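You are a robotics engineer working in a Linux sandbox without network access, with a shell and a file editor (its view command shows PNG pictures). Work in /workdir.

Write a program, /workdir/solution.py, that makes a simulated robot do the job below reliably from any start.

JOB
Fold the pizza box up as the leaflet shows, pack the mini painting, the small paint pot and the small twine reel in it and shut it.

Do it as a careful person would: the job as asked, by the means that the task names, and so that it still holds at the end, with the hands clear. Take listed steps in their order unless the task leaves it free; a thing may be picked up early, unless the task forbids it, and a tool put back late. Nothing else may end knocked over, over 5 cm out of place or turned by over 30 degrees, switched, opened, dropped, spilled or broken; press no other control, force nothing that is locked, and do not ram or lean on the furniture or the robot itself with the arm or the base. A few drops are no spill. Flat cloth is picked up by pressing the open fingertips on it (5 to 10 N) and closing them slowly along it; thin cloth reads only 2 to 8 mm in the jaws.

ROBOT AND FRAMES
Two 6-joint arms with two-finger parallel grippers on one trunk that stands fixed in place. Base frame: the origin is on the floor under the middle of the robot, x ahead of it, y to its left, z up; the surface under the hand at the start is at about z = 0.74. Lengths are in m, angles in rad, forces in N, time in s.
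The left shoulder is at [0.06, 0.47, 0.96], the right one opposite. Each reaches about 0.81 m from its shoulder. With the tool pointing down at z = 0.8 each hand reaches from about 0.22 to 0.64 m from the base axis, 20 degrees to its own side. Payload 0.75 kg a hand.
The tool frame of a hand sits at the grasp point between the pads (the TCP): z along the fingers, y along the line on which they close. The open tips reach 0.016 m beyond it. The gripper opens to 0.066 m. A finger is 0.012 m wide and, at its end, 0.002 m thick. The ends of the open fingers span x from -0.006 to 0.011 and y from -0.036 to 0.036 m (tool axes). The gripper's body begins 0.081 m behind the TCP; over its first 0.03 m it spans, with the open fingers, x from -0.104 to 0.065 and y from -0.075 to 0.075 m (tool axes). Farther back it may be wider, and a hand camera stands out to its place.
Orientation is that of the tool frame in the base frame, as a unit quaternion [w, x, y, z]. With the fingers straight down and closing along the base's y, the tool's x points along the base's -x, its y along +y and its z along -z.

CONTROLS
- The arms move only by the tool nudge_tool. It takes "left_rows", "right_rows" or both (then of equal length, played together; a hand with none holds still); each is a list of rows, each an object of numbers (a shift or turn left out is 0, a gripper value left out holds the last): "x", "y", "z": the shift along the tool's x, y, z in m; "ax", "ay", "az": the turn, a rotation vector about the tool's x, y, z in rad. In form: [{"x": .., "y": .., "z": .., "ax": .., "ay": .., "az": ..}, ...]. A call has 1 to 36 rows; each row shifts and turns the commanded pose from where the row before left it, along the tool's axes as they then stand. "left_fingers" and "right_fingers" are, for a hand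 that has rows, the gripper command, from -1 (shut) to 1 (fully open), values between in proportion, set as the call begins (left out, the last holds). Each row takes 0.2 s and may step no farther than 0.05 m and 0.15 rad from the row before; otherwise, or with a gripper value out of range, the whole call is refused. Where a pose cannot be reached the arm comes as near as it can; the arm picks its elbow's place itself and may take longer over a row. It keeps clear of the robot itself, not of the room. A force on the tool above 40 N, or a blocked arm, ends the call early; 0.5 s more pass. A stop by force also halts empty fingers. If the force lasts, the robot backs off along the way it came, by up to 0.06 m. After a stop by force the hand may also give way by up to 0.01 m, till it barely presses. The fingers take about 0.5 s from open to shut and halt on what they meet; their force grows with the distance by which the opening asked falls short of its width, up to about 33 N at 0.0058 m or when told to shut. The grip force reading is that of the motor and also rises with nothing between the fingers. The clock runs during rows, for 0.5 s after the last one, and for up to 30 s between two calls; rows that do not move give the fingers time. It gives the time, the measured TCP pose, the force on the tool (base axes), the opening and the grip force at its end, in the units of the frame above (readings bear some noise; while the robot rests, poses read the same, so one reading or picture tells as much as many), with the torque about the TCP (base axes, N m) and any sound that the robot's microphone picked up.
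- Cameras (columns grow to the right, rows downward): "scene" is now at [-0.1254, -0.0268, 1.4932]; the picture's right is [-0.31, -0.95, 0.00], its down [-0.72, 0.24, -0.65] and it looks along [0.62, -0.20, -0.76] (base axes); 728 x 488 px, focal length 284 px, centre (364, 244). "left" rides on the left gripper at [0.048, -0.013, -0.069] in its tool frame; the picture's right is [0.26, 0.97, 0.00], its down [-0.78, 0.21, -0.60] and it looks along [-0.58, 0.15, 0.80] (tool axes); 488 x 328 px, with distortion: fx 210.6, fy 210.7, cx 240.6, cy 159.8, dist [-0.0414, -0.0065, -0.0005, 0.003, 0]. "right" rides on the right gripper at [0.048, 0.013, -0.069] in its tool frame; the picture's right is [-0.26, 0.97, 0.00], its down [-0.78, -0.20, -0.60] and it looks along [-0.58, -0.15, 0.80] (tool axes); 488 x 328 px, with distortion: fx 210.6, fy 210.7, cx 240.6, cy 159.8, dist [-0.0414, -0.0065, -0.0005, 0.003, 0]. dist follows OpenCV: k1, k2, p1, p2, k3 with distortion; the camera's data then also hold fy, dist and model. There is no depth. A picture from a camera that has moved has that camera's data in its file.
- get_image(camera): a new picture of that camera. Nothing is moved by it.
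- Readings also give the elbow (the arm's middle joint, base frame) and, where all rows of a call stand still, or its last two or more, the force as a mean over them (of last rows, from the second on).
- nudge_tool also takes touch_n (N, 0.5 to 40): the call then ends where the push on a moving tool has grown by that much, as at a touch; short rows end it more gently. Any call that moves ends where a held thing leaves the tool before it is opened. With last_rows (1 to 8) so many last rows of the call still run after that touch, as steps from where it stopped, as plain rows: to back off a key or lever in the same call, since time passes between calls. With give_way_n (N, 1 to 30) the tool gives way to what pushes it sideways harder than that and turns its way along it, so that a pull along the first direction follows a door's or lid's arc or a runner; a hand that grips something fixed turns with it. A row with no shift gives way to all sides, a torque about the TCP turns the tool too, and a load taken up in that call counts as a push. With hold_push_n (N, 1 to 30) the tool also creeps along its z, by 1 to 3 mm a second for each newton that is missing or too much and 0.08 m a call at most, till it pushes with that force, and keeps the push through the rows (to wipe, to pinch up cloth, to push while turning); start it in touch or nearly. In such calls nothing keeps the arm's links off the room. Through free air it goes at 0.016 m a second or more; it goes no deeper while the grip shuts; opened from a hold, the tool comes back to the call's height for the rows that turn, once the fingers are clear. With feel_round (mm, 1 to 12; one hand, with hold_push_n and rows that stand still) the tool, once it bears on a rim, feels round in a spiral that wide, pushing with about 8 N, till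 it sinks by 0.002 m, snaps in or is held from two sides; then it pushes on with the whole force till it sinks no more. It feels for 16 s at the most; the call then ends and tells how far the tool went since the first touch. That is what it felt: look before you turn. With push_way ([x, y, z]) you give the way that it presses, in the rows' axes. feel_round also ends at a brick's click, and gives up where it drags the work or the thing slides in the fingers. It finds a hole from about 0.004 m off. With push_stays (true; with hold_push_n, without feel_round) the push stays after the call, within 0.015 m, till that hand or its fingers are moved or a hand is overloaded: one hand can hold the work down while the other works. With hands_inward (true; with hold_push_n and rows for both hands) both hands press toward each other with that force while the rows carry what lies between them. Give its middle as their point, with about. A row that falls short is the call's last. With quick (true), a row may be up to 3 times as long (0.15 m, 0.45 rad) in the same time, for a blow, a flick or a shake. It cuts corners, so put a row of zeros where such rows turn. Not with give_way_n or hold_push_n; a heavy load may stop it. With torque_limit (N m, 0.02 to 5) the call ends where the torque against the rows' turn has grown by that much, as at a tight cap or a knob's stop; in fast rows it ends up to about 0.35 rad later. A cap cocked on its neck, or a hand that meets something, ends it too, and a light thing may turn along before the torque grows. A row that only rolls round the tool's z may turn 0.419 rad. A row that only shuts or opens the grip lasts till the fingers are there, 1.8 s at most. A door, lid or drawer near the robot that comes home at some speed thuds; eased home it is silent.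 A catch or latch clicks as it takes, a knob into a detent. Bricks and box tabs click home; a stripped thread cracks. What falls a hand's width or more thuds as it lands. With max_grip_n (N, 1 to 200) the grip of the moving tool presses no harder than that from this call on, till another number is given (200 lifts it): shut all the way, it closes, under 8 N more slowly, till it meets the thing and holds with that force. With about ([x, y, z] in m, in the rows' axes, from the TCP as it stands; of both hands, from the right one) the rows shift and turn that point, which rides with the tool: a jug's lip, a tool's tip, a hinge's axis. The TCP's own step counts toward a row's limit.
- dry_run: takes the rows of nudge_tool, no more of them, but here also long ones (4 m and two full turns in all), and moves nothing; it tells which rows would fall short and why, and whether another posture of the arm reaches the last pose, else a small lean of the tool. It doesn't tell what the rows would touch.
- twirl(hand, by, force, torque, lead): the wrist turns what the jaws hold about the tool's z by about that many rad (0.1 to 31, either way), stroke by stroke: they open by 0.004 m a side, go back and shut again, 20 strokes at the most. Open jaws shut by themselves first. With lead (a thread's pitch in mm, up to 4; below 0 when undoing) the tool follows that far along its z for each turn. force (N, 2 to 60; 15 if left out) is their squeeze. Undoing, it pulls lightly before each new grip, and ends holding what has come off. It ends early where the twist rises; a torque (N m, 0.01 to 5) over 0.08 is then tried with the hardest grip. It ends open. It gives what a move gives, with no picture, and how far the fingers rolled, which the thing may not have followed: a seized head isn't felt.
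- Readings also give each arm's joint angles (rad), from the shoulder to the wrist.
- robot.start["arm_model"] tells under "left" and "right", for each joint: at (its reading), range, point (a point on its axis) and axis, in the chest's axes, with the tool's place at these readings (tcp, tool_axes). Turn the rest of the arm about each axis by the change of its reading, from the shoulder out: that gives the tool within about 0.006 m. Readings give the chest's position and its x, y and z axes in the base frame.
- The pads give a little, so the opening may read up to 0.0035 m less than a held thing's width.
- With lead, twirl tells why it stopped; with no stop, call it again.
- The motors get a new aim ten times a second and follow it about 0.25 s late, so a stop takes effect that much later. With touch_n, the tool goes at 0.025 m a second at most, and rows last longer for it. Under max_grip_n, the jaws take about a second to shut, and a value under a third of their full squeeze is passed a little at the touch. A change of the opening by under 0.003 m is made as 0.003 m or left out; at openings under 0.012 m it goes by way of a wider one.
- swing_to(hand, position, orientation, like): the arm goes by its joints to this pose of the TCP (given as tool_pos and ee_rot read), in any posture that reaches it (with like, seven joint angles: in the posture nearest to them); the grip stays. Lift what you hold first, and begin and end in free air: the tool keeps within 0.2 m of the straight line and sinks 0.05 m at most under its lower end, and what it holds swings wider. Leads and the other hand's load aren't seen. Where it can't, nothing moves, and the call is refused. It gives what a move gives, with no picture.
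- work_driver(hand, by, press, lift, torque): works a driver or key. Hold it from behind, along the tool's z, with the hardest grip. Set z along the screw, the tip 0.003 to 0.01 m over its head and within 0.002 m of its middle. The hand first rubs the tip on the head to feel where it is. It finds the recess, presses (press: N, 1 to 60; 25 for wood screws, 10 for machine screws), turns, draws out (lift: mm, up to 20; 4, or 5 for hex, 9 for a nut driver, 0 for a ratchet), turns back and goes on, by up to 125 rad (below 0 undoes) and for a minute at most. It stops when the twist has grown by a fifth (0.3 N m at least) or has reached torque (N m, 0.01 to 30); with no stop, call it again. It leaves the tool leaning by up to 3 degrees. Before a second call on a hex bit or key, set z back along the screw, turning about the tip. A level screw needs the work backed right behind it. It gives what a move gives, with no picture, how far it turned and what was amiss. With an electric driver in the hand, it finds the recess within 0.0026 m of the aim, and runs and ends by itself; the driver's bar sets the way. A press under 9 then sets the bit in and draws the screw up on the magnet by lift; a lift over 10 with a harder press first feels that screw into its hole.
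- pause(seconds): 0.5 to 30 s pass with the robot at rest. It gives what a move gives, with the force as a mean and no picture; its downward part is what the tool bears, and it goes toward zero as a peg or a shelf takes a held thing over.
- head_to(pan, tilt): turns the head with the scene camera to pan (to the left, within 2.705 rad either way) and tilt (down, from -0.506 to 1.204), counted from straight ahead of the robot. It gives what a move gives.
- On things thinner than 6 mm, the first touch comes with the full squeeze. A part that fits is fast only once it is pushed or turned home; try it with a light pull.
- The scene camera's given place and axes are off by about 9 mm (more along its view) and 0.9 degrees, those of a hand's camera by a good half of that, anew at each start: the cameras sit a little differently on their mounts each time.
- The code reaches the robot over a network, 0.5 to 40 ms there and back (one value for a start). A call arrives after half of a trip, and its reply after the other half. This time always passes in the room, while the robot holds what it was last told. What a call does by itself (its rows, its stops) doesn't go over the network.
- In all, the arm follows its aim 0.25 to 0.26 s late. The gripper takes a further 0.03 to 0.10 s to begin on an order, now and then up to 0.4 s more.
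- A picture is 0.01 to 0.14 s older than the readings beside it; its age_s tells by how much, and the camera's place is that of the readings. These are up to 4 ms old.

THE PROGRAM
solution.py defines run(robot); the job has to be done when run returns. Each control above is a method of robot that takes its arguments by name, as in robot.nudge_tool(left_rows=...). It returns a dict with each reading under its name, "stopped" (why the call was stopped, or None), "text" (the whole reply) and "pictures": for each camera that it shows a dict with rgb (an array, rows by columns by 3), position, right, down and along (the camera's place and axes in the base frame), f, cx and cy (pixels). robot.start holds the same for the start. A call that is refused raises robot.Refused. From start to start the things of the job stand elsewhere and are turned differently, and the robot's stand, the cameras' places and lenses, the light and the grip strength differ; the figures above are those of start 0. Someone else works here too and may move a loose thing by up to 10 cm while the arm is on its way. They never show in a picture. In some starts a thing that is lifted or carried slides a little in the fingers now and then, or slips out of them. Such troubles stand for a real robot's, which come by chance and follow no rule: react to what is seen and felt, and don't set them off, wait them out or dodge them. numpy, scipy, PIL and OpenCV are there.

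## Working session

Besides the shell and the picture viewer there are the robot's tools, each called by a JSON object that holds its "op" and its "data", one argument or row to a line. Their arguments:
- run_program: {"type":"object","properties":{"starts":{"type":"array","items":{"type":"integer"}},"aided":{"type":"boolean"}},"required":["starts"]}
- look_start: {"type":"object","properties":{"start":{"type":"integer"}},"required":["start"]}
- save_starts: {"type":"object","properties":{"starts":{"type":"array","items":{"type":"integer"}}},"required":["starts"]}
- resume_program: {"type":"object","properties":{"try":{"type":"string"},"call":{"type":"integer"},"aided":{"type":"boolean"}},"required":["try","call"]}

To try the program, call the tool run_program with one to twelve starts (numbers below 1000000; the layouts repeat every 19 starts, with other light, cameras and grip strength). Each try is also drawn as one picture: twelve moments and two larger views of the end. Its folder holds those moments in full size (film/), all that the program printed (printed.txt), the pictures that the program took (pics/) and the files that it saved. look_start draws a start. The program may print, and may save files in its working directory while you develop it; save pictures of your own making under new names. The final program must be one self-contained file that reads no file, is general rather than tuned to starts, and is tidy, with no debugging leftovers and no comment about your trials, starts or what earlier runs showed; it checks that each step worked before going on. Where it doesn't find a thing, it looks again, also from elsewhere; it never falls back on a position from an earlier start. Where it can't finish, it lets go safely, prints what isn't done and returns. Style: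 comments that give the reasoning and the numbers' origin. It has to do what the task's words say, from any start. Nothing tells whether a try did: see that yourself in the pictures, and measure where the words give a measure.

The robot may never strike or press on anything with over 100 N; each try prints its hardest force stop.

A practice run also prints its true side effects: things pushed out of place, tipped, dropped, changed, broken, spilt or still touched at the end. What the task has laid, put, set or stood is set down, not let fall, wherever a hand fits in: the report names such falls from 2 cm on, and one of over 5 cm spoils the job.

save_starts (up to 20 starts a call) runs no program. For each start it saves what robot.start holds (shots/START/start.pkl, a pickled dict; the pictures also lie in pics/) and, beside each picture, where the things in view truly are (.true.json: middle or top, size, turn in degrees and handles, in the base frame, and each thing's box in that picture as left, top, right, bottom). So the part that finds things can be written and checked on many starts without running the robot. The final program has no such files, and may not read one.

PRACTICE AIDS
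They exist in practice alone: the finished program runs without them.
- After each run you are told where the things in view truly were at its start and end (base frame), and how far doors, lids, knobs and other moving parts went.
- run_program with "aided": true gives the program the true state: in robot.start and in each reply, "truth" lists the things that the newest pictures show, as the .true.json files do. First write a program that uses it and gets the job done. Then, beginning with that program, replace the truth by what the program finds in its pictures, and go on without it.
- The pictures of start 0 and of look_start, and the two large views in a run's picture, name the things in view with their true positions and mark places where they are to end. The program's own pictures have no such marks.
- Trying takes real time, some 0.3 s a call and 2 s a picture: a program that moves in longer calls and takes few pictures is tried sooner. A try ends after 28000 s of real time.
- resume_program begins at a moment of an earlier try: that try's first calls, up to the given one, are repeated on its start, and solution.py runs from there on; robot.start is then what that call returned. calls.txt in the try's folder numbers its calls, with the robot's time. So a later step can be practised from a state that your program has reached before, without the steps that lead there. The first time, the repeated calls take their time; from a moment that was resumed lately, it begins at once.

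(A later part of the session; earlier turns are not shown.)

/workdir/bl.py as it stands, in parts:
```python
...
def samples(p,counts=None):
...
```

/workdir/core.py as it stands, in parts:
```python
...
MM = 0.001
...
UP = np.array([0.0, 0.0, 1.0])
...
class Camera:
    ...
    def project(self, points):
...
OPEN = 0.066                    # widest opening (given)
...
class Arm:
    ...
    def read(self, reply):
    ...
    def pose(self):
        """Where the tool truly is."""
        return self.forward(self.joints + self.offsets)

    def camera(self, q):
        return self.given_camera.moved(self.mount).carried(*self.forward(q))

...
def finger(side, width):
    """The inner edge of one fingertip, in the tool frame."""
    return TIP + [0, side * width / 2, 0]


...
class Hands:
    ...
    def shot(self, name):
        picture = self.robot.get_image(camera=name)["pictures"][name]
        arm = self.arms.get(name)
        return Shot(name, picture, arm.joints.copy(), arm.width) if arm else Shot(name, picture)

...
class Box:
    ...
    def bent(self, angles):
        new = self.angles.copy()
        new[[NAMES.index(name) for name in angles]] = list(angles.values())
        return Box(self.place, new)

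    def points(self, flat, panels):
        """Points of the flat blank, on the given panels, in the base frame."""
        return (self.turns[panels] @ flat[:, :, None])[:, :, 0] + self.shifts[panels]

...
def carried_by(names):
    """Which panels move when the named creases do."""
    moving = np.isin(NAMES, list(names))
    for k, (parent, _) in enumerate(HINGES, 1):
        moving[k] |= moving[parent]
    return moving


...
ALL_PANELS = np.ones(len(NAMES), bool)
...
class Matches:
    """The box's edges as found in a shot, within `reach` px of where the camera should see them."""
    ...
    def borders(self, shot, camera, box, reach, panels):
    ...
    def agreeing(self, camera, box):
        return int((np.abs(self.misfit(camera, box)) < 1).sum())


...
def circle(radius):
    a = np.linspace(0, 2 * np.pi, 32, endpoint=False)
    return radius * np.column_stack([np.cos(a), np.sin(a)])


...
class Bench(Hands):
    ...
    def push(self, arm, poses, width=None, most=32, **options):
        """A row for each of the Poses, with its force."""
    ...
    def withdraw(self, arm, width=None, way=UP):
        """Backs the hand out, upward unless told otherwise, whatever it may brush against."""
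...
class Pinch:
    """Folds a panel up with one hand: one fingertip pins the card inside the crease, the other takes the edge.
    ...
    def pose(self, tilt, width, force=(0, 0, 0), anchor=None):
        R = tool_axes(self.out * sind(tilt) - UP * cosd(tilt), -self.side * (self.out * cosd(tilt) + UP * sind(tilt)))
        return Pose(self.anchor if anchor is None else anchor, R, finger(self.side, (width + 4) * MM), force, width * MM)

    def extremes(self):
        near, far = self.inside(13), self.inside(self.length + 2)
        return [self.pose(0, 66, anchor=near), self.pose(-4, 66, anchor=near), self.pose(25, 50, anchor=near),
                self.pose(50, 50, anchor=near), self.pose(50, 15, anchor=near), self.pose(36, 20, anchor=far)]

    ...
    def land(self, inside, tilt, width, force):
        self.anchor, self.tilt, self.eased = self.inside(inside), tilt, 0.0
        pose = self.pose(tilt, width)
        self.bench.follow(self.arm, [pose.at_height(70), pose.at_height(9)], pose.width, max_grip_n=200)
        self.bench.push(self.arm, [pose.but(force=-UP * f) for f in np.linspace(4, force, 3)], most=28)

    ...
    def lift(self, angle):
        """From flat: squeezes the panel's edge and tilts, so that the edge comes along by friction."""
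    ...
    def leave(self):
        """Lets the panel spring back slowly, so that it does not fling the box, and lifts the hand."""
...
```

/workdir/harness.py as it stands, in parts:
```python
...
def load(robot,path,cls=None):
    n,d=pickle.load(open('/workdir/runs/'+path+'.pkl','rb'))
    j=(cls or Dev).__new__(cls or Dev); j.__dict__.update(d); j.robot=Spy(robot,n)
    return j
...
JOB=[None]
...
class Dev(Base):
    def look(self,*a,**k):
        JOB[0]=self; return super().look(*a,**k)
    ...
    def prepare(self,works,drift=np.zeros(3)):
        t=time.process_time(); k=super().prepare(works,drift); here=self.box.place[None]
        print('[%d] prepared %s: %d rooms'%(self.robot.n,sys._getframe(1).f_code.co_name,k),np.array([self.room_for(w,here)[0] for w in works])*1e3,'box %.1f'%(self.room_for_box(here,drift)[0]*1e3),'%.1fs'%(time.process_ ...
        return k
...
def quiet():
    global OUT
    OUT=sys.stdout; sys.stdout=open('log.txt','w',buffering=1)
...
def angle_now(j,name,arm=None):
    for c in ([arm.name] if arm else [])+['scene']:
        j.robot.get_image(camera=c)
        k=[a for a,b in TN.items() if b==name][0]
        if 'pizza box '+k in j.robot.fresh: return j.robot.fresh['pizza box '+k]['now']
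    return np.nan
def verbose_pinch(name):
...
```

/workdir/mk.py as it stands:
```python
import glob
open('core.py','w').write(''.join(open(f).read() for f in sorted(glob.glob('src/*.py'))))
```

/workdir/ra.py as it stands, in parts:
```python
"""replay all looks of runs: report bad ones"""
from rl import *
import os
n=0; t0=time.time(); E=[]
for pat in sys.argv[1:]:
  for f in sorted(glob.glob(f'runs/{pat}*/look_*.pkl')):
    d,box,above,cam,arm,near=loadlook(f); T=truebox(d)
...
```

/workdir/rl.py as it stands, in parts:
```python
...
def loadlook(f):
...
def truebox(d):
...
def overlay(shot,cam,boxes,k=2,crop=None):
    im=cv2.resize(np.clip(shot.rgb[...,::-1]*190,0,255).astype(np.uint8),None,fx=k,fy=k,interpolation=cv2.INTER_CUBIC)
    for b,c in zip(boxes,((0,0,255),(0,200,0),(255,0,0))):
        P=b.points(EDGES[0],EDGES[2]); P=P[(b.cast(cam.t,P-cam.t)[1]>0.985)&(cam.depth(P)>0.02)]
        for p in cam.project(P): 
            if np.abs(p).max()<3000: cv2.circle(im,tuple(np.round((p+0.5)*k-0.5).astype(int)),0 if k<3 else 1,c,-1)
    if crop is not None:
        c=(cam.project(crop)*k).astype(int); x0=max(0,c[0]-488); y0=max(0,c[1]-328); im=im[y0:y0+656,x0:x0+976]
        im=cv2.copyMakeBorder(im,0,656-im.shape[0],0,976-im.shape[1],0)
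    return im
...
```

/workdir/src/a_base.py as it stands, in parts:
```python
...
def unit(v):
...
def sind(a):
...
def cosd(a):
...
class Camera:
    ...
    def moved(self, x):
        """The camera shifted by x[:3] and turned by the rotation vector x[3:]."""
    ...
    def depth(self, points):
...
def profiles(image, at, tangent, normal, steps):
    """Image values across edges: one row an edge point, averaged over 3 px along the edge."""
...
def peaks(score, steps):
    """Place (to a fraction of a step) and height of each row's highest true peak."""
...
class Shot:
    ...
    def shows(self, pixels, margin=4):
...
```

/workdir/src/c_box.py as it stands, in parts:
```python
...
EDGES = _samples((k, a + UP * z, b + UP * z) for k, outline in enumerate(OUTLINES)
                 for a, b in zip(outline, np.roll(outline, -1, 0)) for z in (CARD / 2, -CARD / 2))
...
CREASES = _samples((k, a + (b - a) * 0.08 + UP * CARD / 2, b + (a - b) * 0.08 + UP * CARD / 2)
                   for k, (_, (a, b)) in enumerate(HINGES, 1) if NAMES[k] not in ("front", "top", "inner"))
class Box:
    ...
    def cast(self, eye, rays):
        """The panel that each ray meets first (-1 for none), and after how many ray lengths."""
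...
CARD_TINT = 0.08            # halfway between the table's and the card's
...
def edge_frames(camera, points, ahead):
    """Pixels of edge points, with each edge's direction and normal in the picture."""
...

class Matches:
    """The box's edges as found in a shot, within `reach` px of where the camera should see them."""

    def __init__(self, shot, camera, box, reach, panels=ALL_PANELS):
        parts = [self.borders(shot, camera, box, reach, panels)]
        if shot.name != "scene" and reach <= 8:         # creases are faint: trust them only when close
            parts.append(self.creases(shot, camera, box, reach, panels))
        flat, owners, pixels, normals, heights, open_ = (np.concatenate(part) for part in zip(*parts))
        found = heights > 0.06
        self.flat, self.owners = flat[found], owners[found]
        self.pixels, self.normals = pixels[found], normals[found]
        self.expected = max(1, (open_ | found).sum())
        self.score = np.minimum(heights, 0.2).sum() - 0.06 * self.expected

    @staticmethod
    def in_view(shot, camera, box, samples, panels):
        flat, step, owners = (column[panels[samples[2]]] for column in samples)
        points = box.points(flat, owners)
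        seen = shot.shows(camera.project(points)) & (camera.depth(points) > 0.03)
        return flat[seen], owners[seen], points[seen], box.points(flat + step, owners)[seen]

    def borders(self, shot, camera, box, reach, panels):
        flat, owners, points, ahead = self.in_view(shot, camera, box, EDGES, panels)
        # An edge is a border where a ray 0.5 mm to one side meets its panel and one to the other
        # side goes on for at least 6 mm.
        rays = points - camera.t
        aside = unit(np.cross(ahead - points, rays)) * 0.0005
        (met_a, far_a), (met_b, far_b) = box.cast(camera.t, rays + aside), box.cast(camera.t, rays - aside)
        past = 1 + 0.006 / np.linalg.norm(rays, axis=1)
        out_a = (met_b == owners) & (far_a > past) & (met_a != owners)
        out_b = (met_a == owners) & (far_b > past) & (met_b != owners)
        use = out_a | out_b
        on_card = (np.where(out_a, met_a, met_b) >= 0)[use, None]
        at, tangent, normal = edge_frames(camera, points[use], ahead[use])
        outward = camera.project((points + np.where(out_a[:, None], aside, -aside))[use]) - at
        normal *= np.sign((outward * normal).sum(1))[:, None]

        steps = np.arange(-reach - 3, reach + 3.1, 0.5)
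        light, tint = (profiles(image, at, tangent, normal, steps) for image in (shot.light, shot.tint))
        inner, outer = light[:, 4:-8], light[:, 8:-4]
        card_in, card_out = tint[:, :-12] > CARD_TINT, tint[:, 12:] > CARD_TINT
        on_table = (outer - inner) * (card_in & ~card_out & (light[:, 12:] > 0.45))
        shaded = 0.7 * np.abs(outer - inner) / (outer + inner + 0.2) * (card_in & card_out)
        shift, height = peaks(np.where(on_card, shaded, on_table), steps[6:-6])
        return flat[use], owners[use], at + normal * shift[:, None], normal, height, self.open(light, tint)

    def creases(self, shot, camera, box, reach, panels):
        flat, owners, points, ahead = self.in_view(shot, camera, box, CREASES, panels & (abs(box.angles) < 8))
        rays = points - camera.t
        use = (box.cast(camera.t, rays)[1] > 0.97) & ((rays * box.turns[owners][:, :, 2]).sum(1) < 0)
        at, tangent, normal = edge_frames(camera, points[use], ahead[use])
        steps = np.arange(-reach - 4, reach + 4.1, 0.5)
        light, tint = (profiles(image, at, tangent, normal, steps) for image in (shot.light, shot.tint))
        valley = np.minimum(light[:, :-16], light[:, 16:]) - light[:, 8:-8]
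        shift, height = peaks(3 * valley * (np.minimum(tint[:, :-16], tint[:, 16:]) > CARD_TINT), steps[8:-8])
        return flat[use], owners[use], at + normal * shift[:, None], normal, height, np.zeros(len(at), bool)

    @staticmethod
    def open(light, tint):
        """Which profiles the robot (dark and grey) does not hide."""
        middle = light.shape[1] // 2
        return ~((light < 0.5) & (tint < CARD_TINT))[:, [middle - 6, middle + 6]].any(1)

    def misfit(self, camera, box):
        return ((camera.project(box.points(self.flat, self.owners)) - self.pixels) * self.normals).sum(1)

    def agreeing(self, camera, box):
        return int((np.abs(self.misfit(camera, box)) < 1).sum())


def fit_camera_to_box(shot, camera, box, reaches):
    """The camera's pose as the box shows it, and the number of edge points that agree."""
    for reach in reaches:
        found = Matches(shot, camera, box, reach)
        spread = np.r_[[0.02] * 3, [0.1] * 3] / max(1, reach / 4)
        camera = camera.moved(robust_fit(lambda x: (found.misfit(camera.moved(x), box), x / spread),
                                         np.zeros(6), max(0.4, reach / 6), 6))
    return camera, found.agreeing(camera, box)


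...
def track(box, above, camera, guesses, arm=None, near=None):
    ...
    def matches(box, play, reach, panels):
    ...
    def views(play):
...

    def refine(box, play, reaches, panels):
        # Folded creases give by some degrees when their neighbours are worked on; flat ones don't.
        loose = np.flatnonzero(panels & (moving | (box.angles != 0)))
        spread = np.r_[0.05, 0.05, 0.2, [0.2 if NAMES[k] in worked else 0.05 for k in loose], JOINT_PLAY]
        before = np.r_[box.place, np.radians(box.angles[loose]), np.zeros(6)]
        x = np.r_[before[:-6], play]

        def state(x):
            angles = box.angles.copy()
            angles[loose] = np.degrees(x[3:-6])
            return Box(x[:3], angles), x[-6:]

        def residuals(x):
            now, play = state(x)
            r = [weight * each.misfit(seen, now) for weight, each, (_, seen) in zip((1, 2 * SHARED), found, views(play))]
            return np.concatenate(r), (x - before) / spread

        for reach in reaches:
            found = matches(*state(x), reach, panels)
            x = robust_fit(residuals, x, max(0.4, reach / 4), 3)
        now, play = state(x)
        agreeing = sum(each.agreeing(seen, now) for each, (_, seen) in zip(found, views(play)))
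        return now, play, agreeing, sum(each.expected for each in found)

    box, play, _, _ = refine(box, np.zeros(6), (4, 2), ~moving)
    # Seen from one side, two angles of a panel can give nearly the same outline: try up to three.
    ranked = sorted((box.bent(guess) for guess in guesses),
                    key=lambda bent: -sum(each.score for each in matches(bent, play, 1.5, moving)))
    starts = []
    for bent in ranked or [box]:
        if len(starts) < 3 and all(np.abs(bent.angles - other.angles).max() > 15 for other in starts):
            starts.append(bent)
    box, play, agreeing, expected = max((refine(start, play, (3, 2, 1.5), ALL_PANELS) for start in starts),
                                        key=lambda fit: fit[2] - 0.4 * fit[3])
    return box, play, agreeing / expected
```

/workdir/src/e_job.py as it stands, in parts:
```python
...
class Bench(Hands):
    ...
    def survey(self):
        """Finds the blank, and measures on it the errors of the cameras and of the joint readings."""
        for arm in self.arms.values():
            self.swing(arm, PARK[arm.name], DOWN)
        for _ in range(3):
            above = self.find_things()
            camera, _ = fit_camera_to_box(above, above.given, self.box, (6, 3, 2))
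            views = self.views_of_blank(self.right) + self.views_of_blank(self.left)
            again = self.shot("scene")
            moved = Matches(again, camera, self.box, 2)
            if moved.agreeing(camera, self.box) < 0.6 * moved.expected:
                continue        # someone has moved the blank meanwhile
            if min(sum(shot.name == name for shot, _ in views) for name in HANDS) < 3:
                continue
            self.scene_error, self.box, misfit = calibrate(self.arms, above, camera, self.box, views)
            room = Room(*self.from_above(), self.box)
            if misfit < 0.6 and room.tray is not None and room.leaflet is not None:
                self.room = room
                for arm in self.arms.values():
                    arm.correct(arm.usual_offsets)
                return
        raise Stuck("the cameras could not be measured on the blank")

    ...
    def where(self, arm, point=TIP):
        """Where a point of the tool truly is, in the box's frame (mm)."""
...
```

```bash
cd /workdir && sed -i 's/0 if k<3 else 1,c,-1/1,c,-1/' rl.py && python3 rl.py runs/069_start12/look_0068.pkl; cat > t11.py <<'EOF'
from rl import *
d,box,above,cam,arm,near=loadlook(sys.argv[1]); T=truebox(d)
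name=sys.argv[2]; mv=carried_by({name})
for a in range(0,100,6):
    b=T.bent({name:a}); o=[]
    for s,c,k in ((above,cam,1),(near,arm.camera(near.joints+arm.usual_offsets),2)):
        m=Matches(s,c,b,1.5*k,mv); o+=[round(m.score,2),len(m.flat),m.expected,m.agreeing(c,b)]
    print(a,*o)
EOF
python3 t11.py runs/069_start12/look_0068.pkl "far side"
```

```text
[ 0.1 -0.7  0.2] [ 0.  -0.2  0.1  0.   0.   0.   0.  67.8 -0.1 -0.3 -0.2  0.3 -0.2  0.   0. ] 0.6440677966101694 [ 0.4  0.3  0.3  0.2  0.5 -0. ]
0 2.24 38 76 17 -1.46 30 97 19
6 3.71 49 84 49 -2.41 31 124 29
12 3.45 48 83 48 -3.26 13 106 2
18 -2.37 18 90 11 -3.83 5 94 1
24 -3.77 11 92 11 -2.85 2 60 0
30 -3.81 11 92 11 -2.61 1 50 0
36 -8.18 12 168 10 -2.71 1 51 0
42 -8.82 9 173 7 -2.74 1 51 0
48 -7.08 9 144 6 -2.92 1 54 1
54 -4.3 8 95 5 -2.81 2 55 1
60 -4.08 5 84 4 -2.75 2 53 1
66 1.1 33 84 17 -2.5 3 52 1
72 2.58 40 77 39 -2.36 5 56 2
78 2.63 40 76 39 -1.92 9 66 4
84 -3.1 7 75 5 -4.59 3 88 0
90 -3.87 3 75 2 -4.56 3 83 0
96 -3.98 3 75 2 -4.07 6 86 1
```

View /workdir/tmp/m.png

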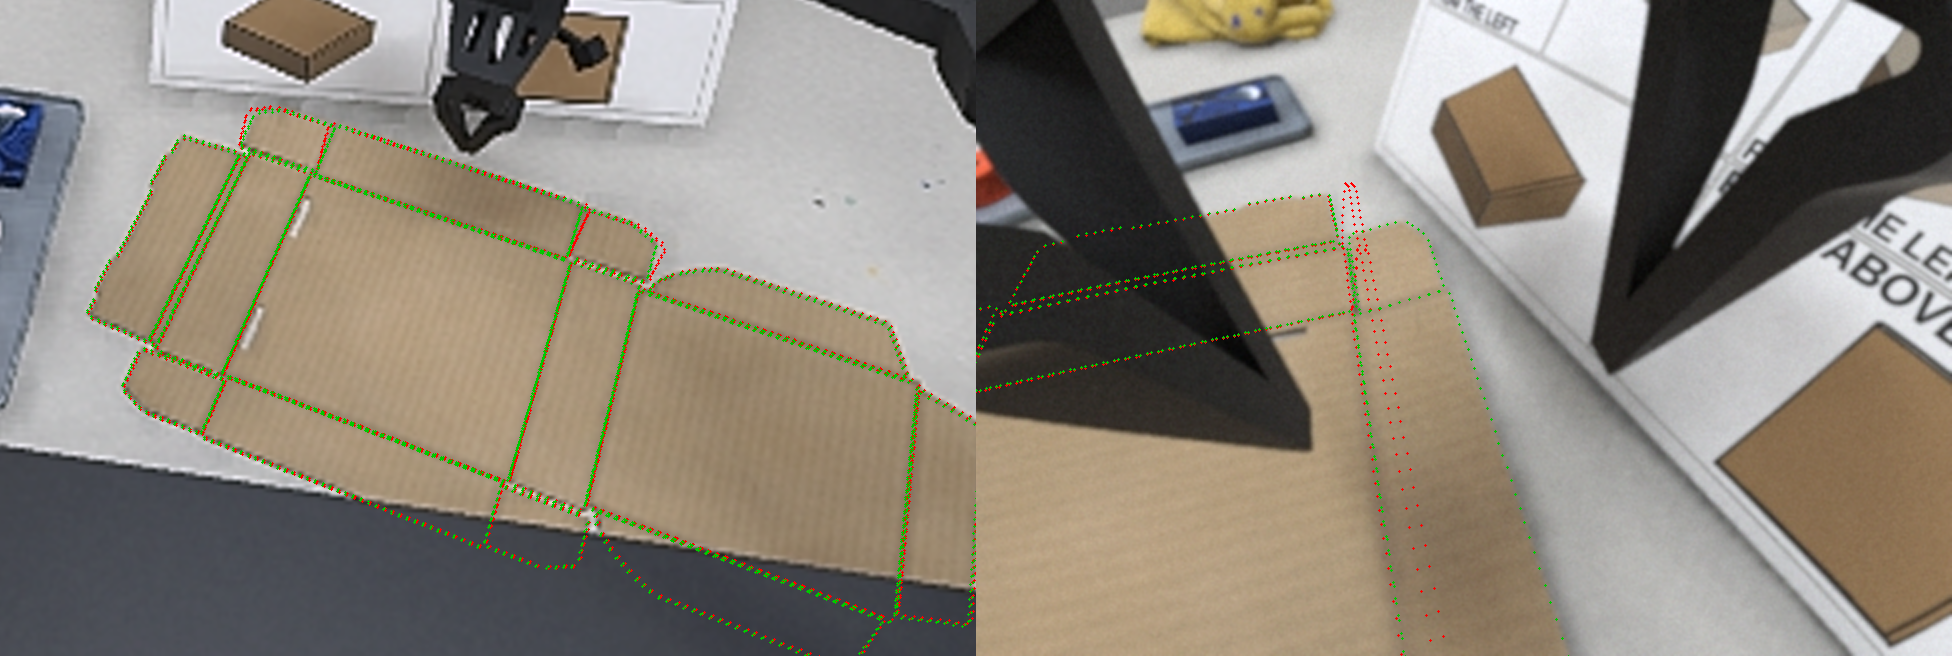

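```bash
cd /workdir && cat > t13.py <<'EOF'
from rl import *
import core
d,box,above,cam,arm,near=loadlook(sys.argv[1]); T=truebox(d)
ims=[]
for s,c,k,z in ((above,cam,1,4),(near,arm.camera(near.joints+arm.usual_offsets),2,2)):
    m=Matches.__new__(Matches); r=m.borders(s,c,T,1.5*k,ALL_PANELS); flat,own,px,nrm,h,op=r[:6]
    im=cv2.resize(np.clip(s.rgb[...,::-1]*190,0,255).astype(np.uint8),None,fx=z,fy=z,interpolation=cv2.INTER_CUBIC)
    at=c.project(T.points(flat,own))
    for p,hh,o in zip(at,h,op): cv2.circle(im,tuple(np.round((p+0.5)*z-0.5).astype(int)),2,(0,200,0) if hh>0.06 else (0,0,255) if o else (255,0,0),-1)
    if z==4:
        cc=(c.project(T.origin+[0,-0.06,0])*z).astype(int); x0=max(0,cc[0]-488); y0=max(0,cc[1]-328); im=im[y0:y0+656,x0:x0+976]
    else: im=im[::-1,::-1]
    ims.append(im)
cv2.imwrite('tmp/m.png',np.hstack(ims))
EOF
python3 t13.py runs/069_start12/look_0068.pkl
```

```text
(no output)
```

View /workdir/tmp/m.png

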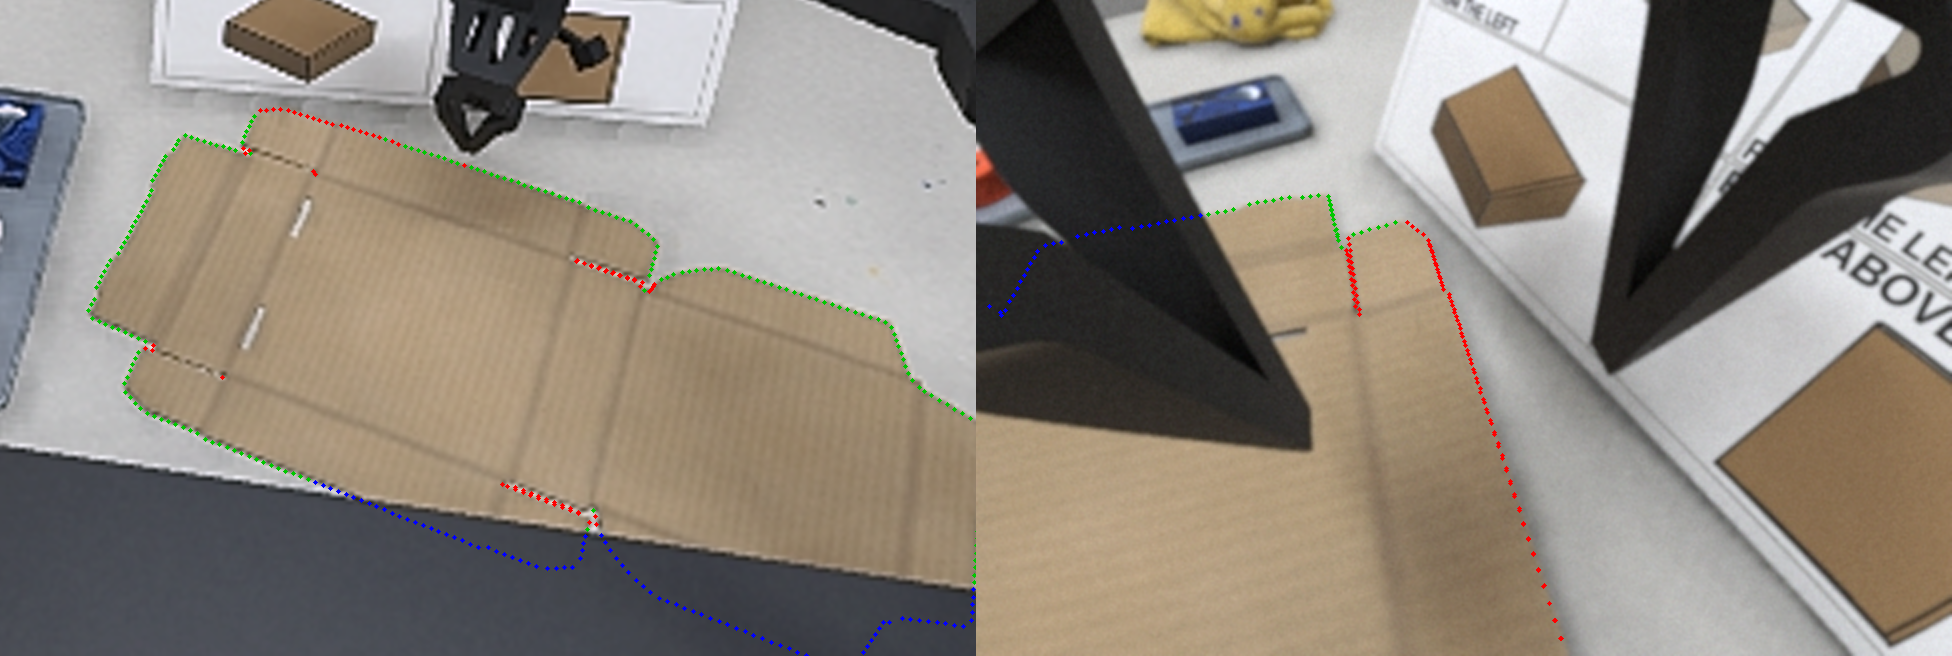

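```bash
cd /workdir && python3 - <<'EOF'
s=open('src/c_box.py').read()
a=s.index('class Matches:'); b=s.index('def fit_camera_to_box')
s=s[:a]+'''class Matches:
    """The box's edges as found in a shot, within `reach` px of where the camera should see them."""

    def __init__(self, shot, camera, box, reach, panels=ALL_PANELS):
        parts = [self.borders(shot, camera, box, reach, panels)]
        if shot.name != "scene" and reach <= 8:         # creases are faint: trust them only when close
            parts.append(self.creases(shot, camera, box, reach, panels))
        flat, owners, pixels, normals, heights, stakes = (np.concatenate(part) for part in zip(*parts))
        found = heights > 0.06
        self.flat, self.owners = flat[found], owners[found]
        self.pixels, self.normals = pixels[found], normals[found]
        self.stakes, self.missed = stakes[found], stakes[~found].sum()  # what it counts if an edge is not there

    @staticmethod
    def in_view(shot, camera, box, samples, panels):
        flat, step, owners = (column[panels[samples[2]]] for column in samples)
        points = box.points(flat, owners)
        seen = shot.shows(camera.project(points)) & (camera.depth(points) > 0.03)
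        return flat[seen], owners[seen], points[seen], box.points(flat + step, owners)[seen]

    def borders(self, shot, camera, box, reach, panels):
        flat, owners, points, ahead = self.in_view(shot, camera, box, EDGES, panels)
        # An edge is a border where a ray 0.5 mm to one side meets its panel, and rays 0.5 mm and
        # 3 px to the other side go on for at least 6 mm.
        rays = points - camera.t
        far = np.linalg.norm(rays, axis=1)
        aside = unit(np.cross(ahead - points, rays))
        (met_a, far_a), (met_b, far_b) = (box.cast(camera.t, rays + aside * s) for s in (0.0005, -0.0005))
        past = 1 + 0.006 / far
        out_a = (met_b == owners) & (far_a > past) & (met_a != owners)
        use = np.flatnonzero(out_a | (met_a == owners) & (far_b > past) & (met_b != owners))
        outside = (aside * np.where(out_a, 3, -3)[:, None] * (far / camera.lens[0])[:, None])[use]
        behind, beyond = box.cast(camera.t, rays[use] + outside)
        wide = beyond > past[use]
        use, outside, on_card = use[wide], outside[wide], behind[wide] >= 0
        at, tangent, normal = edge_frames(camera, points[use], ahead[use])
        normal *= np.sign(((camera.project(points[use] + outside) - at) * normal).sum(1))[:, None]

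        steps = np.arange(-reach - 3, reach + 3.1, 0.5)
        light, tint = (profiles(image, at, tangent, normal, steps) for image in (shot.light, shot.tint))
        inner, outer = light[:, 4:-8], light[:, 8:-4]
        card_in, card_out = tint[:, :-12] > CARD_TINT, tint[:, 12:] > CARD_TINT
        # In the card's shadow the table is no lighter than the card, but still not brown.
        step = np.maximum(outer - inner, 0) + tint[:, 4:-8] - tint[:, 8:-4]
        on_table = step * (card_in & ~card_out & (light[:, 12:] > 0.35))
        shaded = 0.7 * np.abs(outer - inner) / (outer + inner + 0.2) * (card_in & card_out)
        shift, height = peaks(np.where(on_card[:, None], shaded, on_table), steps[6:-6])
        # Card before card often shows no edge, and the robot (dark and grey) may hide any.
        middle = len(steps) // 2
        hidden = ((light < 0.45) & (tint < CARD_TINT))[:, [middle - 6, middle + 6]].any(1)
        return flat[use], owners[use], at + normal * shift[:, None], normal, height, np.where(on_card, 0.2, 1) * ~hidden

    def creases(self, shot, camera, box, reach, panels):
        flat, owners, points, ahead = self.in_view(shot, camera, box, CREASES, panels & (abs(box.angles) < 8))
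        rays = points - camera.t
        use = (box.cast(camera.t, rays)[1] > 0.97) & ((rays * box.turns[owners][:, :, 2]).sum(1) < 0)
        at, tangent, normal = edge_frames(camera, points[use], ahead[use])
        steps = np.arange(-reach - 4, reach + 4.1, 0.5)
        light, tint = (profiles(image, at, tangent, normal, steps) for image in (shot.light, shot.tint))
        valley = np.minimum(light[:, :-16], light[:, 16:]) - light[:, 8:-8]
        shift, height = peaks(3 * valley * (np.minimum(tint[:, :-16], tint[:, 16:]) > CARD_TINT), steps[8:-8])
        return flat[use], owners[use], at + normal * shift[:, None], normal, height, np.zeros(len(at))

    def misfit(self, camera, box):
        return ((camera.project(box.points(self.flat, self.owners)) - self.pixels) * self.normals).sum(1)

    def tally(self, camera, box, within=1.0):
        """How many edge points are where they should be, and how many are not."""
        good = np.abs(self.misfit(camera, box)) < within
        return np.array([good.sum(), self.missed + self.stakes[~good].sum()])


'''+s[b:]
s=s.replace("return camera, found.agreeing(camera, box)","return camera, found.tally(camera, box)[0]")
s=s.replace('''        agreeing = sum(each.agreeing(seen, now) for each, (_, seen) in zip(found, views(play)))
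        return now, play, agreeing, sum(each.expected for each in found)

    box, play, _, _ = refine''','''        return now, play, tally(found, now, play, 1.0)

    box, play, _ = refine''')
s=s.replace('''    def refine(box, play, reaches, panels):''','''    def tally(found, box, play, within):
        return sum(each.tally(seen, box, within) for each, (_, seen) in zip(found, views(play)))

    def refine(box, play, reaches, panels):''')
s=s.replace("key=lambda bent: -sum(each.score for each in matches(bent, play, 1.5, moving)))","key=lambda bent: tally(matches(bent, play, 1.5, moving), bent, play, 3.0) @ [-1, 1])")
s=s.replace('''    box, play, agreeing, expected = max((refine(start, play, (3, 2, 1.5), ALL_PANELS) for start in starts),
                                        key=lambda fit: fit[2] - 0.4 * fit[3])
    return box, play, agreeing / expected''','''    box, play, (good, bad) = max((refine(start, play, (3, 2, 1.5), ALL_PANELS) for start in starts),
                                 key=lambda fit: fit[2] @ [1, -1])
    return box, play, good / (good + bad + 1)''')
open('src/c_box.py','w').write(s)
s=open('src/e_job.py').read()
s=s.replace('''            moved = Matches(again, camera, self.box, 2)
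            if moved.agreeing(camera, self.box) < 0.6 * moved.expected:''','''            good, bad = Matches(again, camera, self.box, 2).tally(camera, self.box)
            if bad > 0.5 * good:''')
open('src/e_job.py','w').write(s)
EOF
python3 mk.py; timeout 500 python3 ra.py 068 069
```

```text
runs/068_start0/look_0092.pkl None [-0.   0.6  0. ] {'far side': (37, 44)} 0.99
97 looks 0.47s each [0.8 0.4 0.3 0. ] [-1.1 -1.3 -0.9  0.9]
```

```bash
cd /workdir && cat > solution.py <<'EOF'
import sys; sys.path.insert(0,'/workdir')
from harness import *
def lift2(self,angle,G,down,inward,rate,T):
    reach = self.length * cosd(angle)
    inside = min(24, 61.5 - reach)
    width, tilt = inside + reach, -1.0
    self.land(inside, -3.6 if angle < 3 else tilt, width + 4.5, 25)
    if angle < 3:
        inner, outer = (self.bench.where(self.arm, finger(s * self.side, self.arm.width)) for s in (1, -1))
        tilt = np.degrees((outer[2] - inner[2]) / self.width) + 0.45
        self.step(tilt, self.width, None, 200, 25, rows=2)
    self.step(tilt, width, width - 8, 9, 25, 2, rows=3)
    self.anchor[:2] = self.bench.where(self.arm, finger(self.side, self.arm.width + 4 * MM))[:2]
    w0=self.width; h=self.length*sind(angle); d=w0+2-reach
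    def w(t): return d*cosd(t)+np.sqrt(self.length**2-(d*sind(t)+h)**2)-2
    poses=[self.pose(t,w(t),-UP*down-self.out*inward) for t in np.arange(tilt,T,rate)]
    self.tilt=T
    try: self.bench.push(self.arm,poses,(w(T)-9)*MM,31,max_grip_n=G)
    finally:
        j=self.bench; j.robot.get_image(camera='right')
        print('LIFT from %.0f G%d down%d in%d: w0 %.1f w %.1f exp %.1f sq %.0f F %.0f'%(angle,G,down,inward,w0,self.width,w(T),self.arm.squeeze,self.arm.force),'angle',angle_now(j,self.name,self.arm))
def run(robot):
    quiet(); j=load(robot,'068_start12/ck_cal'); JOB[0]=j
    for name,ps in (('far side',((12,24,3,2.5,48),(10,24,3,2.5,48))),('far wing',((14,24,3,2.5,48),(12,24,3,2.5,48))),('flap',((10,24,3,2.5,48),(9,24,3,2.5,48)))):
        for p in ps:
            pinches = [Pinch(j, name, side) for side in (1, -1)]
            pinch = pinches[j.prepare([[(j.right, q.extremes())] for q in pinches], -0.015 * pinches[0].out)]; pinch.name=name
            if j.box[name]>22: break
            with contextlib.suppress(Stopped): lift2(pinch,j.box[name],*p)
            pinch.leave(); j.look(j.right, [{name: a} for a in range(0, 118, 3)])
EOF
```

```text
(no output)
```

{"op": "resume_program", "data": {
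  "try": "068_start12",
  "call": 37,
  "aided": true
}}

```text
start 12: the program ran to its end; ended at 224 s after 98 calls; force stops 1, the hardest at 40 N; side effects: none; picture: runs/070_start12/film.png
truly, at the start (base frame, m): pizza box middle [0.368, -0.109, 0.741], turned 165.0 degrees; mini painting middle [0.455, 0.193, 0.752], turned -92.0 degrees; pizza box inside top [0.367, -0.11, 0.743], turned 165.0 degrees; small paint pot middle [0.365, 0.197, 0.754], turned -92.0 degrees; small twine reel middle [0.288, 0.199, 0.754], turned -92.0 degrees; pizza box right side middle [0.256, -0.079, 0.741], turned to 0.0 degrees (shut 90.0, open 0.0); pizza box right front ear middle [0.287, 0.039, 0.741], turned to -0.0 degrees (shut 90.0, open 0.0); pizza box front wall middle [0.399, 0.008, 0.741], turned to -0.0 degrees (shut 90.0, open 0.0); pizza box right back ear middle [0.226, -0.196, 0.741], turned to 0.0 degrees (shut 90.0, open 0.0); pizza box wall top middle [0.406, 0.034, 0.741], turned to -0.0 degrees (shut 90.0, open 0.0); pizza box inner wall middle [0.412, 0.06, 0.741], turned to 0.0 degrees (shut 90.0, open 0.0); pizza box back wall middle [0.337, -0.226, 0.741], turned to -0.0 degrees (shut 90.0, open 0.0); pizza box left side middle [0.48, -0.138, 0.741], turned to 0.0 degrees (shut 90.0, open 0.0); pizza box left front ear middle [0.511, -0.02, 0.741], turned to -0.0 degrees (shut 90.0, open 0.0); pizza box left back ear middle [0.449, -0.255, 0.741], turned to 0.0 degrees (shut 90.0, open 0.0); kit tray middle [0.375, 0.196, 0.745], turned -92.0 degrees
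truly, at the end (base frame, m): pizza box middle [0.372, -0.265, 0.742], turned 165.0 degrees; mini painting middle [0.455, 0.193, 0.752], turned -92.0 degrees; pizza box inside top [0.372, -0.267, 0.743], turned 165.0 degrees; small paint pot middle [0.365, 0.197, 0.754], turned -92.0 degrees; small twine reel middle [0.288, 0.199, 0.754], turned -92.0 degrees; pizza box lid flap middle [0.284, -0.599, 0.751], turned to 27.3 degrees (shut 90.0, open 0.0); pizza box lid middle [0.312, -0.494, 0.741], turned to 0.1 degrees (shut 90.0, open 0.0); pizza box left lid wing middle [0.414, -0.524, 0.742], turned to 0.4 degrees (shut 90.0, open 0.0); pizza box right lid wing middle [0.209, -0.47, 0.742], turned to 0.4 degrees (shut 90.0, open 0.0); pizza box back wall middle [0.342, -0.382, 0.742], turned to -0.1 degrees (shut 90.0, open 0.0); pizza box left back ear middle [0.453, -0.411, 0.742], turned to 0.2 degrees (shut 90.0, open 0.0); pizza box right back ear middle [0.23, -0.352, 0.742], turned to 0.4 degrees (shut 90.0, open 0.0); yellow t-shirt middle [0.515, 0.455, 0.762], its own corners (two of the hem, then the upper outer ends) [[0.566, 0.478, 0.743], [0.511, 0.449, 0.742], [0.483, 0.517, 0.741], [0.559, 0.34, 0.741]], the middle of its top edge [0.47, 0.42, 0.742], 22% lying open; pizza box left side middle [0.484, -0.295, 0.742], turned to 0.4 degrees (shut 90.0, open 0.0); pizza box right side middle [0.261, -0.236, 0.742], turned to 0.2 degrees (shut 90.0, open 0.0); kit tray middle [0.375, 0.196, 0.745], turned -92.0 degrees
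truly, parts that move: pizza box right side turns from 90 (shut) to 0 (open) degrees: 0 at the start, 0 to 0.2 on the way, 0.2 at the end; pizza box right front ear turns from 90 (shut) to 0 (open) degrees: -0 at the start, -0 to 0.3 on the way, 0.3 at the end; pizza box front wall turns from 90 (shut) to 0 (open) degrees: -0 at the start, -0 to 0.2 on the way, 0.1 at the end; pizza box right back ear turns from 90 (shut) to 0 (open) degrees: 0 at the start, 0 to 0.4 on the way, 0.4 at the end; pizza box wall top turns from 90 (shut) to 0 (open) degrees: -0 at the start, -0 to -0 on the way, -0 at the end; pizza box inner wall turns from 90 (shut) to 0 (open) degrees: 0 at the start, 0 to 0 on the way, 0 at the end; pizza box back wall turns from 90 (shut) to 0 (open) degrees: -0 at the start, -0.2 to 0.1 on the way, -0.1 at the end; pizza box left side turns from 90 (shut) to 0 (open) degrees: 0 at the start, 0 to 0.4 on the way, 0.4 at the end
```

```bash
cd /workdir && cat $(ls -d runs/* | tail -1)/log.txt | cut -c1-170
```

```text
[40] look r  | at [ 366. -106.  -14.] err [0. 0. 0.] play 1 share 0.98 0.2s
[41] prepared run: 0 rooms [17.  -2.9] box 20.6 0.3s
LIFT from 0 G12 down24 in3: w0 59.8 w 43.4 exp 54.1 sq 0 F 26 angle 0.1
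[55] look r fS=-0 | at [ 362. -106.  -15.] err [ 0.1  0.2 -0.3] play 1 share 0.98 0.6s
[56] prepared run: 0 rooms [17.8 -3.9] box 23.3 0.0s
LIFT from -0 G10 down24 in3: w0 59.2 w 45.0 exp 53.9 sq 0 F 25 angle 0.1
[70] look r fS=-0 | at [ 360. -106.  -15.] err [ 0.6  0.1 -0.7] play 1 share 0.98 0.6s
[73] look r  | at [ 359. -106.  -15.] err [ 0.5  0.2 -0.7] play 3 share 0.98 0.3s
[74] prepared run: 0 rooms [5.9 5.5] box 25.1 0.5s
LIFT from 0 G14 down24 in3: w0 59.8 w 38.4 exp 49.2 sq 0 F 25 angle 0.2
[89] look r fW=2 | at [ 357. -106.  -15.] err [-0.3 -0.   0.1] play 3 share 0.98 0.7s
[90] prepared run: 0 rooms [6.  5.6] box 27.3 0.1s
LIFT from 2 G12 down24 in3: w0 59.8 w 38.7 exp 48.6 sq 0 F 25 angle 0.2
[105] look r fW=1 | at [ 355. -106.  -16.] err [-0.3 -0.5 -0.4] play 3 share 0.98 0.7s
[105] shift press [-40.   0.   3.] from [ 355. -106.  -16.] to [ 368. -280.  -16.]
[108] look r  | at [ 355. -106.  -16.] err [-0.1 -0.7 -0.3] play 0 share 0.77 0.3s
[114] look -  | at [ 368. -270.  -14.] err [ 1.3 -0.9 -0.6] play 0 share 0.99 0.2s
[117] look r  | at [ 368. -270.  -14.] err [ 1.2 -0.9 -0.6] play 1 share 0.98 0.3s
[118] prepared run: 0 rooms [14.1 -6.2] box 12.7 1.1s
   [123] STOPPED stopped in row 21 (right hand): the force on the tool passed its limit at 40 N (the readings are from after the stop); the commanded pose is now the m @ 
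LIFT from 0 G10 down24 in3: w0 58.0 w 41.5 exp 48.7 sq 0 F 6 angle 27.3
[133] look r P=28 | at [ 372. -263.  -14.] err [ 1.8 -1.  -0. ] play 2 share 0.97 0.6s
[135] prepared run: 0 rooms [13.7 -5.2] box 8.3 0.0s
```

```bash
cd /workdir && python3 - <<'EOF'
s=open('solution.py').read()
a=s.index('def run(')
s=s[:a]+'''def run(robot):
    quiet(); j=load(robot,'068_start12/ck_cal'); JOB[0]=j
    core.LIFT=core.LIFT[:2]
    for name,ps in (('far side',(0,(11,24,3,2.5,48))),('far wing',(0,(13,24,3,2.5,48))),('near side',(0,(9,24,3,2.5,48))),('near wing',(0,(11,24,3,2.5,48)))):
        for p in ps:
            pinches = [Pinch(j, name, side) for side in (1, -1)]
            pinch = pinches[j.prepare([[(j.right, q.extremes())] for q in pinches], -0.015 * pinches[0].out)]; pinch.name=name
            if j.box[name]>22: break
            with contextlib.suppress(Stopped): lift2(pinch,j.box[name],*p) if p else pinch.lift(0)
            pinch.leave(); j.look(j.right, [{name: a} for a in range(0, 118, 3)])
'''
open('solution.py','w').write(s)
EOF
```

```text
(no output)
```

{"op": "resume_program", "data": {
  "try": "068_start12",
  "call": 37,
  "aided": true
}}

```text
start 12: the program crashed; ended at 243 s after 110 calls; force stops 0; side effects: none; picture: runs/071_start12/film.png
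truly, at the start (base frame, m): pizza box middle [0.368, -0.109, 0.741], turned 165.0 degrees; mini painting middle [0.455, 0.193, 0.752], turned -92.0 degrees; pizza box inside top [0.367, -0.11, 0.743], turned 165.0 degrees; small paint pot middle [0.365, 0.197, 0.754], turned -92.0 degrees; small twine reel middle [0.288, 0.199, 0.754], turned -92.0 degrees; pizza box right side middle [0.256, -0.079, 0.741], turned to 0.0 degrees (shut 90.0, open 0.0); pizza box right front ear middle [0.287, 0.039, 0.741], turned to -0.0 degrees (shut 90.0, open 0.0); pizza box front wall middle [0.399, 0.008, 0.741], turned to -0.0 degrees (shut 90.0, open 0.0); pizza box right back ear middle [0.226, -0.196, 0.741], turned to 0.0 degrees (shut 90.0, open 0.0); pizza box wall top middle [0.406, 0.034, 0.741], turned to -0.0 degrees (shut 90.0, open 0.0); pizza box inner wall middle [0.412, 0.06, 0.741], turned to 0.0 degrees (shut 90.0, open 0.0); pizza box back wall middle [0.337, -0.226, 0.741], turned to -0.0 degrees (shut 90.0, open 0.0); pizza box left side middle [0.48, -0.138, 0.741], turned to 0.0 degrees (shut 90.0, open 0.0); pizza box left front ear middle [0.511, -0.02, 0.741], turned to -0.0 degrees (shut 90.0, open 0.0); pizza box left back ear middle [0.449, -0.255, 0.741], turned to 0.0 degrees (shut 90.0, open 0.0); kit tray middle [0.375, 0.196, 0.745], turned -92.0 degrees
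truly, at the end (base frame, m): pizza box middle [0.391, -0.279, 0.741], turned 163.0 degrees; mini painting middle [0.455, 0.193, 0.752], turned -92.0 degrees; pizza box inside top [0.39, -0.28, 0.743], turned 163.0 degrees; small paint pot middle [0.365, 0.197, 0.754], turned -92.0 degrees; small twine reel middle [0.288, 0.199, 0.754], turned -92.0 degrees; pizza box right side middle [0.283, -0.245, 0.753], turned to 28.8 degrees (shut 90.0, open 0.0); pizza box right back ear middle [0.248, -0.36, 0.753], turned to 0.4 degrees (shut 90.0, open 0.0); pizza box right front ear middle [0.319, -0.129, 0.753], turned to 0.2 degrees (shut 90.0, open 0.0); pizza box back wall middle [0.355, -0.394, 0.741], turned to 0.0 degrees (shut 90.0, open 0.0); pizza box front wall middle [0.426, -0.163, 0.742], turned to 0.2 degrees (shut 90.0, open 0.0); pizza box wall top middle [0.434, -0.137, 0.742], turned to -0.0 degrees (shut 90.0, open 0.0); pizza box inner wall middle [0.442, -0.111, 0.742], turned to -0.0 degrees (shut 90.0, open 0.0); pizza box left side middle [0.499, -0.312, 0.751], turned to 24.0 degrees (shut 90.0, open 0.0); pizza box right lid wing middle [0.219, -0.476, 0.742], turned to 0.3 degrees (shut 90.0, open 0.0); pizza box left back ear middle [0.463, -0.427, 0.751], turned to 0.1 degrees (shut 90.0, open 0.0); pizza box left front ear middle [0.535, -0.195, 0.752], turned to 1.3 degrees (shut 90.0, open 0.0)
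truly, parts that move: pizza box right side turns from 90 (shut) to 0 (open) degrees: 0 at the start, 0 to 61.5 on the way, 28.8 at the end; pizza box right front ear turns from 90 (shut) to 0 (open) degrees: -0 at the start, -0 to 0.2 on the way, 0.2 at the end; pizza box front wall turns from 90 (shut) to 0 (open) degrees: -0 at the start, -0 to 0.7 on the way, 0.2 at the end; pizza box right back ear turns from 90 (shut) to 0 (open) degrees: 0 at the start, 0 to 0.4 on the way, 0.4 at the end; pizza box wall top turns from 90 (shut) to 0 (open) degrees: -0 at the start, -0 to -0 on the way, -0 at the end; pizza box inner wall turns from 90 (shut) to 0 (open) degrees: 0 at the start, 0 to 0 on the way, -0 at the end; pizza box back wall turns from 90 (shut) to 0 (open) degrees: -0 at the start, -0.1 to 0.3 on the way, 0 at the end; pizza box left side turns from 90 (shut) to 0 (open) degrees: 0 at the start, 0 to 53.2 on the way, 24 at the end
Traceback (most recent call last):
  File "solution.py", line 28, in run
    pinch = pinches[j.prepare([[(j.right, q.extremes())] for q in pinches], -0.015 * pinches[0].out)]; pinch.name=name
                    ~~~~~~~~~^^^^^^^^^^^^^^^^^^^^^^^^^^^^^^^^^^^^^^^^^^^^^^^^^^^^^^^^^^^^^^^^^^^^^^^
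  File "/workdir/harness.py", line 88, in prepare
    t=time.process_time(); k=super().prepare(works,drift); here=self.box.place[None]
                             ~~~~~~~~~~~~~~~^^^^^^^^^^^^^
  File "/workdir/core.py", line 1284, in prepare
    raise Stuck("there is no room to work in")
core.Stuck: there is no room to work in
```

```bash
cd /workdir && cat $(ls -d runs/* | tail -1)/log.txt | cut -c1-170 | grep -v "look .  |"
```

```text
[41] prepared run: 0 rooms [17. -3.] box 20.6 0.3s
[56] look r fS=6 | at [ 355. -104.  -14.] err [ 0.  -0.7  0.1] play 2 share 0.98 0.6s
[57] prepared run: 0 rooms [18.5 -4.7] box 32.2 0.0s
LIFT from 6 G11 down24 in3: w0 60.1 w 44.6 exp 53.0 sq 4 F 20 angle 51.9
[70] look r fS=23 | at [ 342. -104.  -14.] err [-0.  -0.   0.1] play 1 share 0.97 0.6s
[74] prepared run: 0 rooms [6.  5.5] box 34.1 0.5s
[90] look r fW=1 | at [ 336. -101.  -15.] err [-0.2 -0.4 -0.6] play 2 share 0.98 0.7s
[91] prepared run: 0 rooms [6.3 4.9] box 31.0 0.1s
LIFT from 1 G13 down24 in3: w0 58.6 w 38.4 exp 48.4 sq 0 F 23 angle 0.2
[106] look r fW=1 | at [ 330. -102.  -15.] err [ 0.5 -0.8 -0.6] play 2 share 0.99 0.7s
[106] shift press [-40.   0.   3.] from [ 330. -102.  -15.] to [ 384. -280.  -15.]
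[119] prepared run: 1 rooms [7.8 9.3] box 2.0 1.2s
[131] look r nS=4(-3) | at [ 387. -273.  -17.] err [ 1.   0.3 -0.7] play 3 share 0.94 0.7s
[135] prepared run: 0 rooms [11.3 15.5] box -3.0 0.5s
LIFT from 4 G9 down24 in3: w0 57.7 w 51.5 exp 52.3 sq 7 F 40 angle 61.5
   [142] STOPPED stopped in row 1 (right hand): the held thing left the tool; the commanded pose is now the measured one @ leave:1406 step:1351
[147] look r nS=26(-3) | at [ 390. -276.  -17.] err [ 0.7  0.2 -0.4] play 1 share 0.94 0.8s
```

```bash
cd /workdir && cat > solution.py <<'EOF'
import sys; sys.path.insert(0,'/workdir')
from harness import *
def lift3(self,G,inward,ease,inside=18,down=25):
    reach = self.length
    width = inside + reach
    self.land(inside, -3.6, width + 4.5, down)
    inner, outer = (self.bench.where(self.arm, finger(s * self.side, self.arm.width)) for s in (1, -1))
    tilt = np.degrees((outer[2] - inner[2]) / self.width) + ease
    print('landed',inner,outer,'G',G,'in',inward,'ease',ease)
    self.step(tilt, width, width - 8, 9, down, 0, rows=3)
    self.anchor[:2] = self.bench.where(self.arm, finger(self.side, self.arm.width + 4 * MM))[:2]
    self.step(tilt, self.width-1, width - 12, G, down, inward, rows=3)
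    for t in (0,3,8,16):
        self.step(t, self.width, None, G, down, inward, 1.5)
        if self.arm.squeeze<3: break
def run(robot):
    quiet(); j=load(robot,'068_start12/ck_cal'); JOB[0]=j
    name='far wing'; verbose_pinch(name)
    for p in ((18,6,0.45),(18,0,0),(12,0,0),(9,0,0)):
        pinches = [Pinch(j, name, side) for side in (1, -1)]
        pinch = pinches[j.prepare([[(j.right, q.extremes())] for q in pinches], -0.015 * pinches[0].out)]; pinch.name=name
        if j.box[name]>3: break
        with contextlib.suppress(Stopped): lift3(pinch,*p)
        j.withdraw(j.right,OPEN); j.look(j.right, [{name: a} for a in range(0, 118, 3)])
EOF
```

```text
(no output)
```

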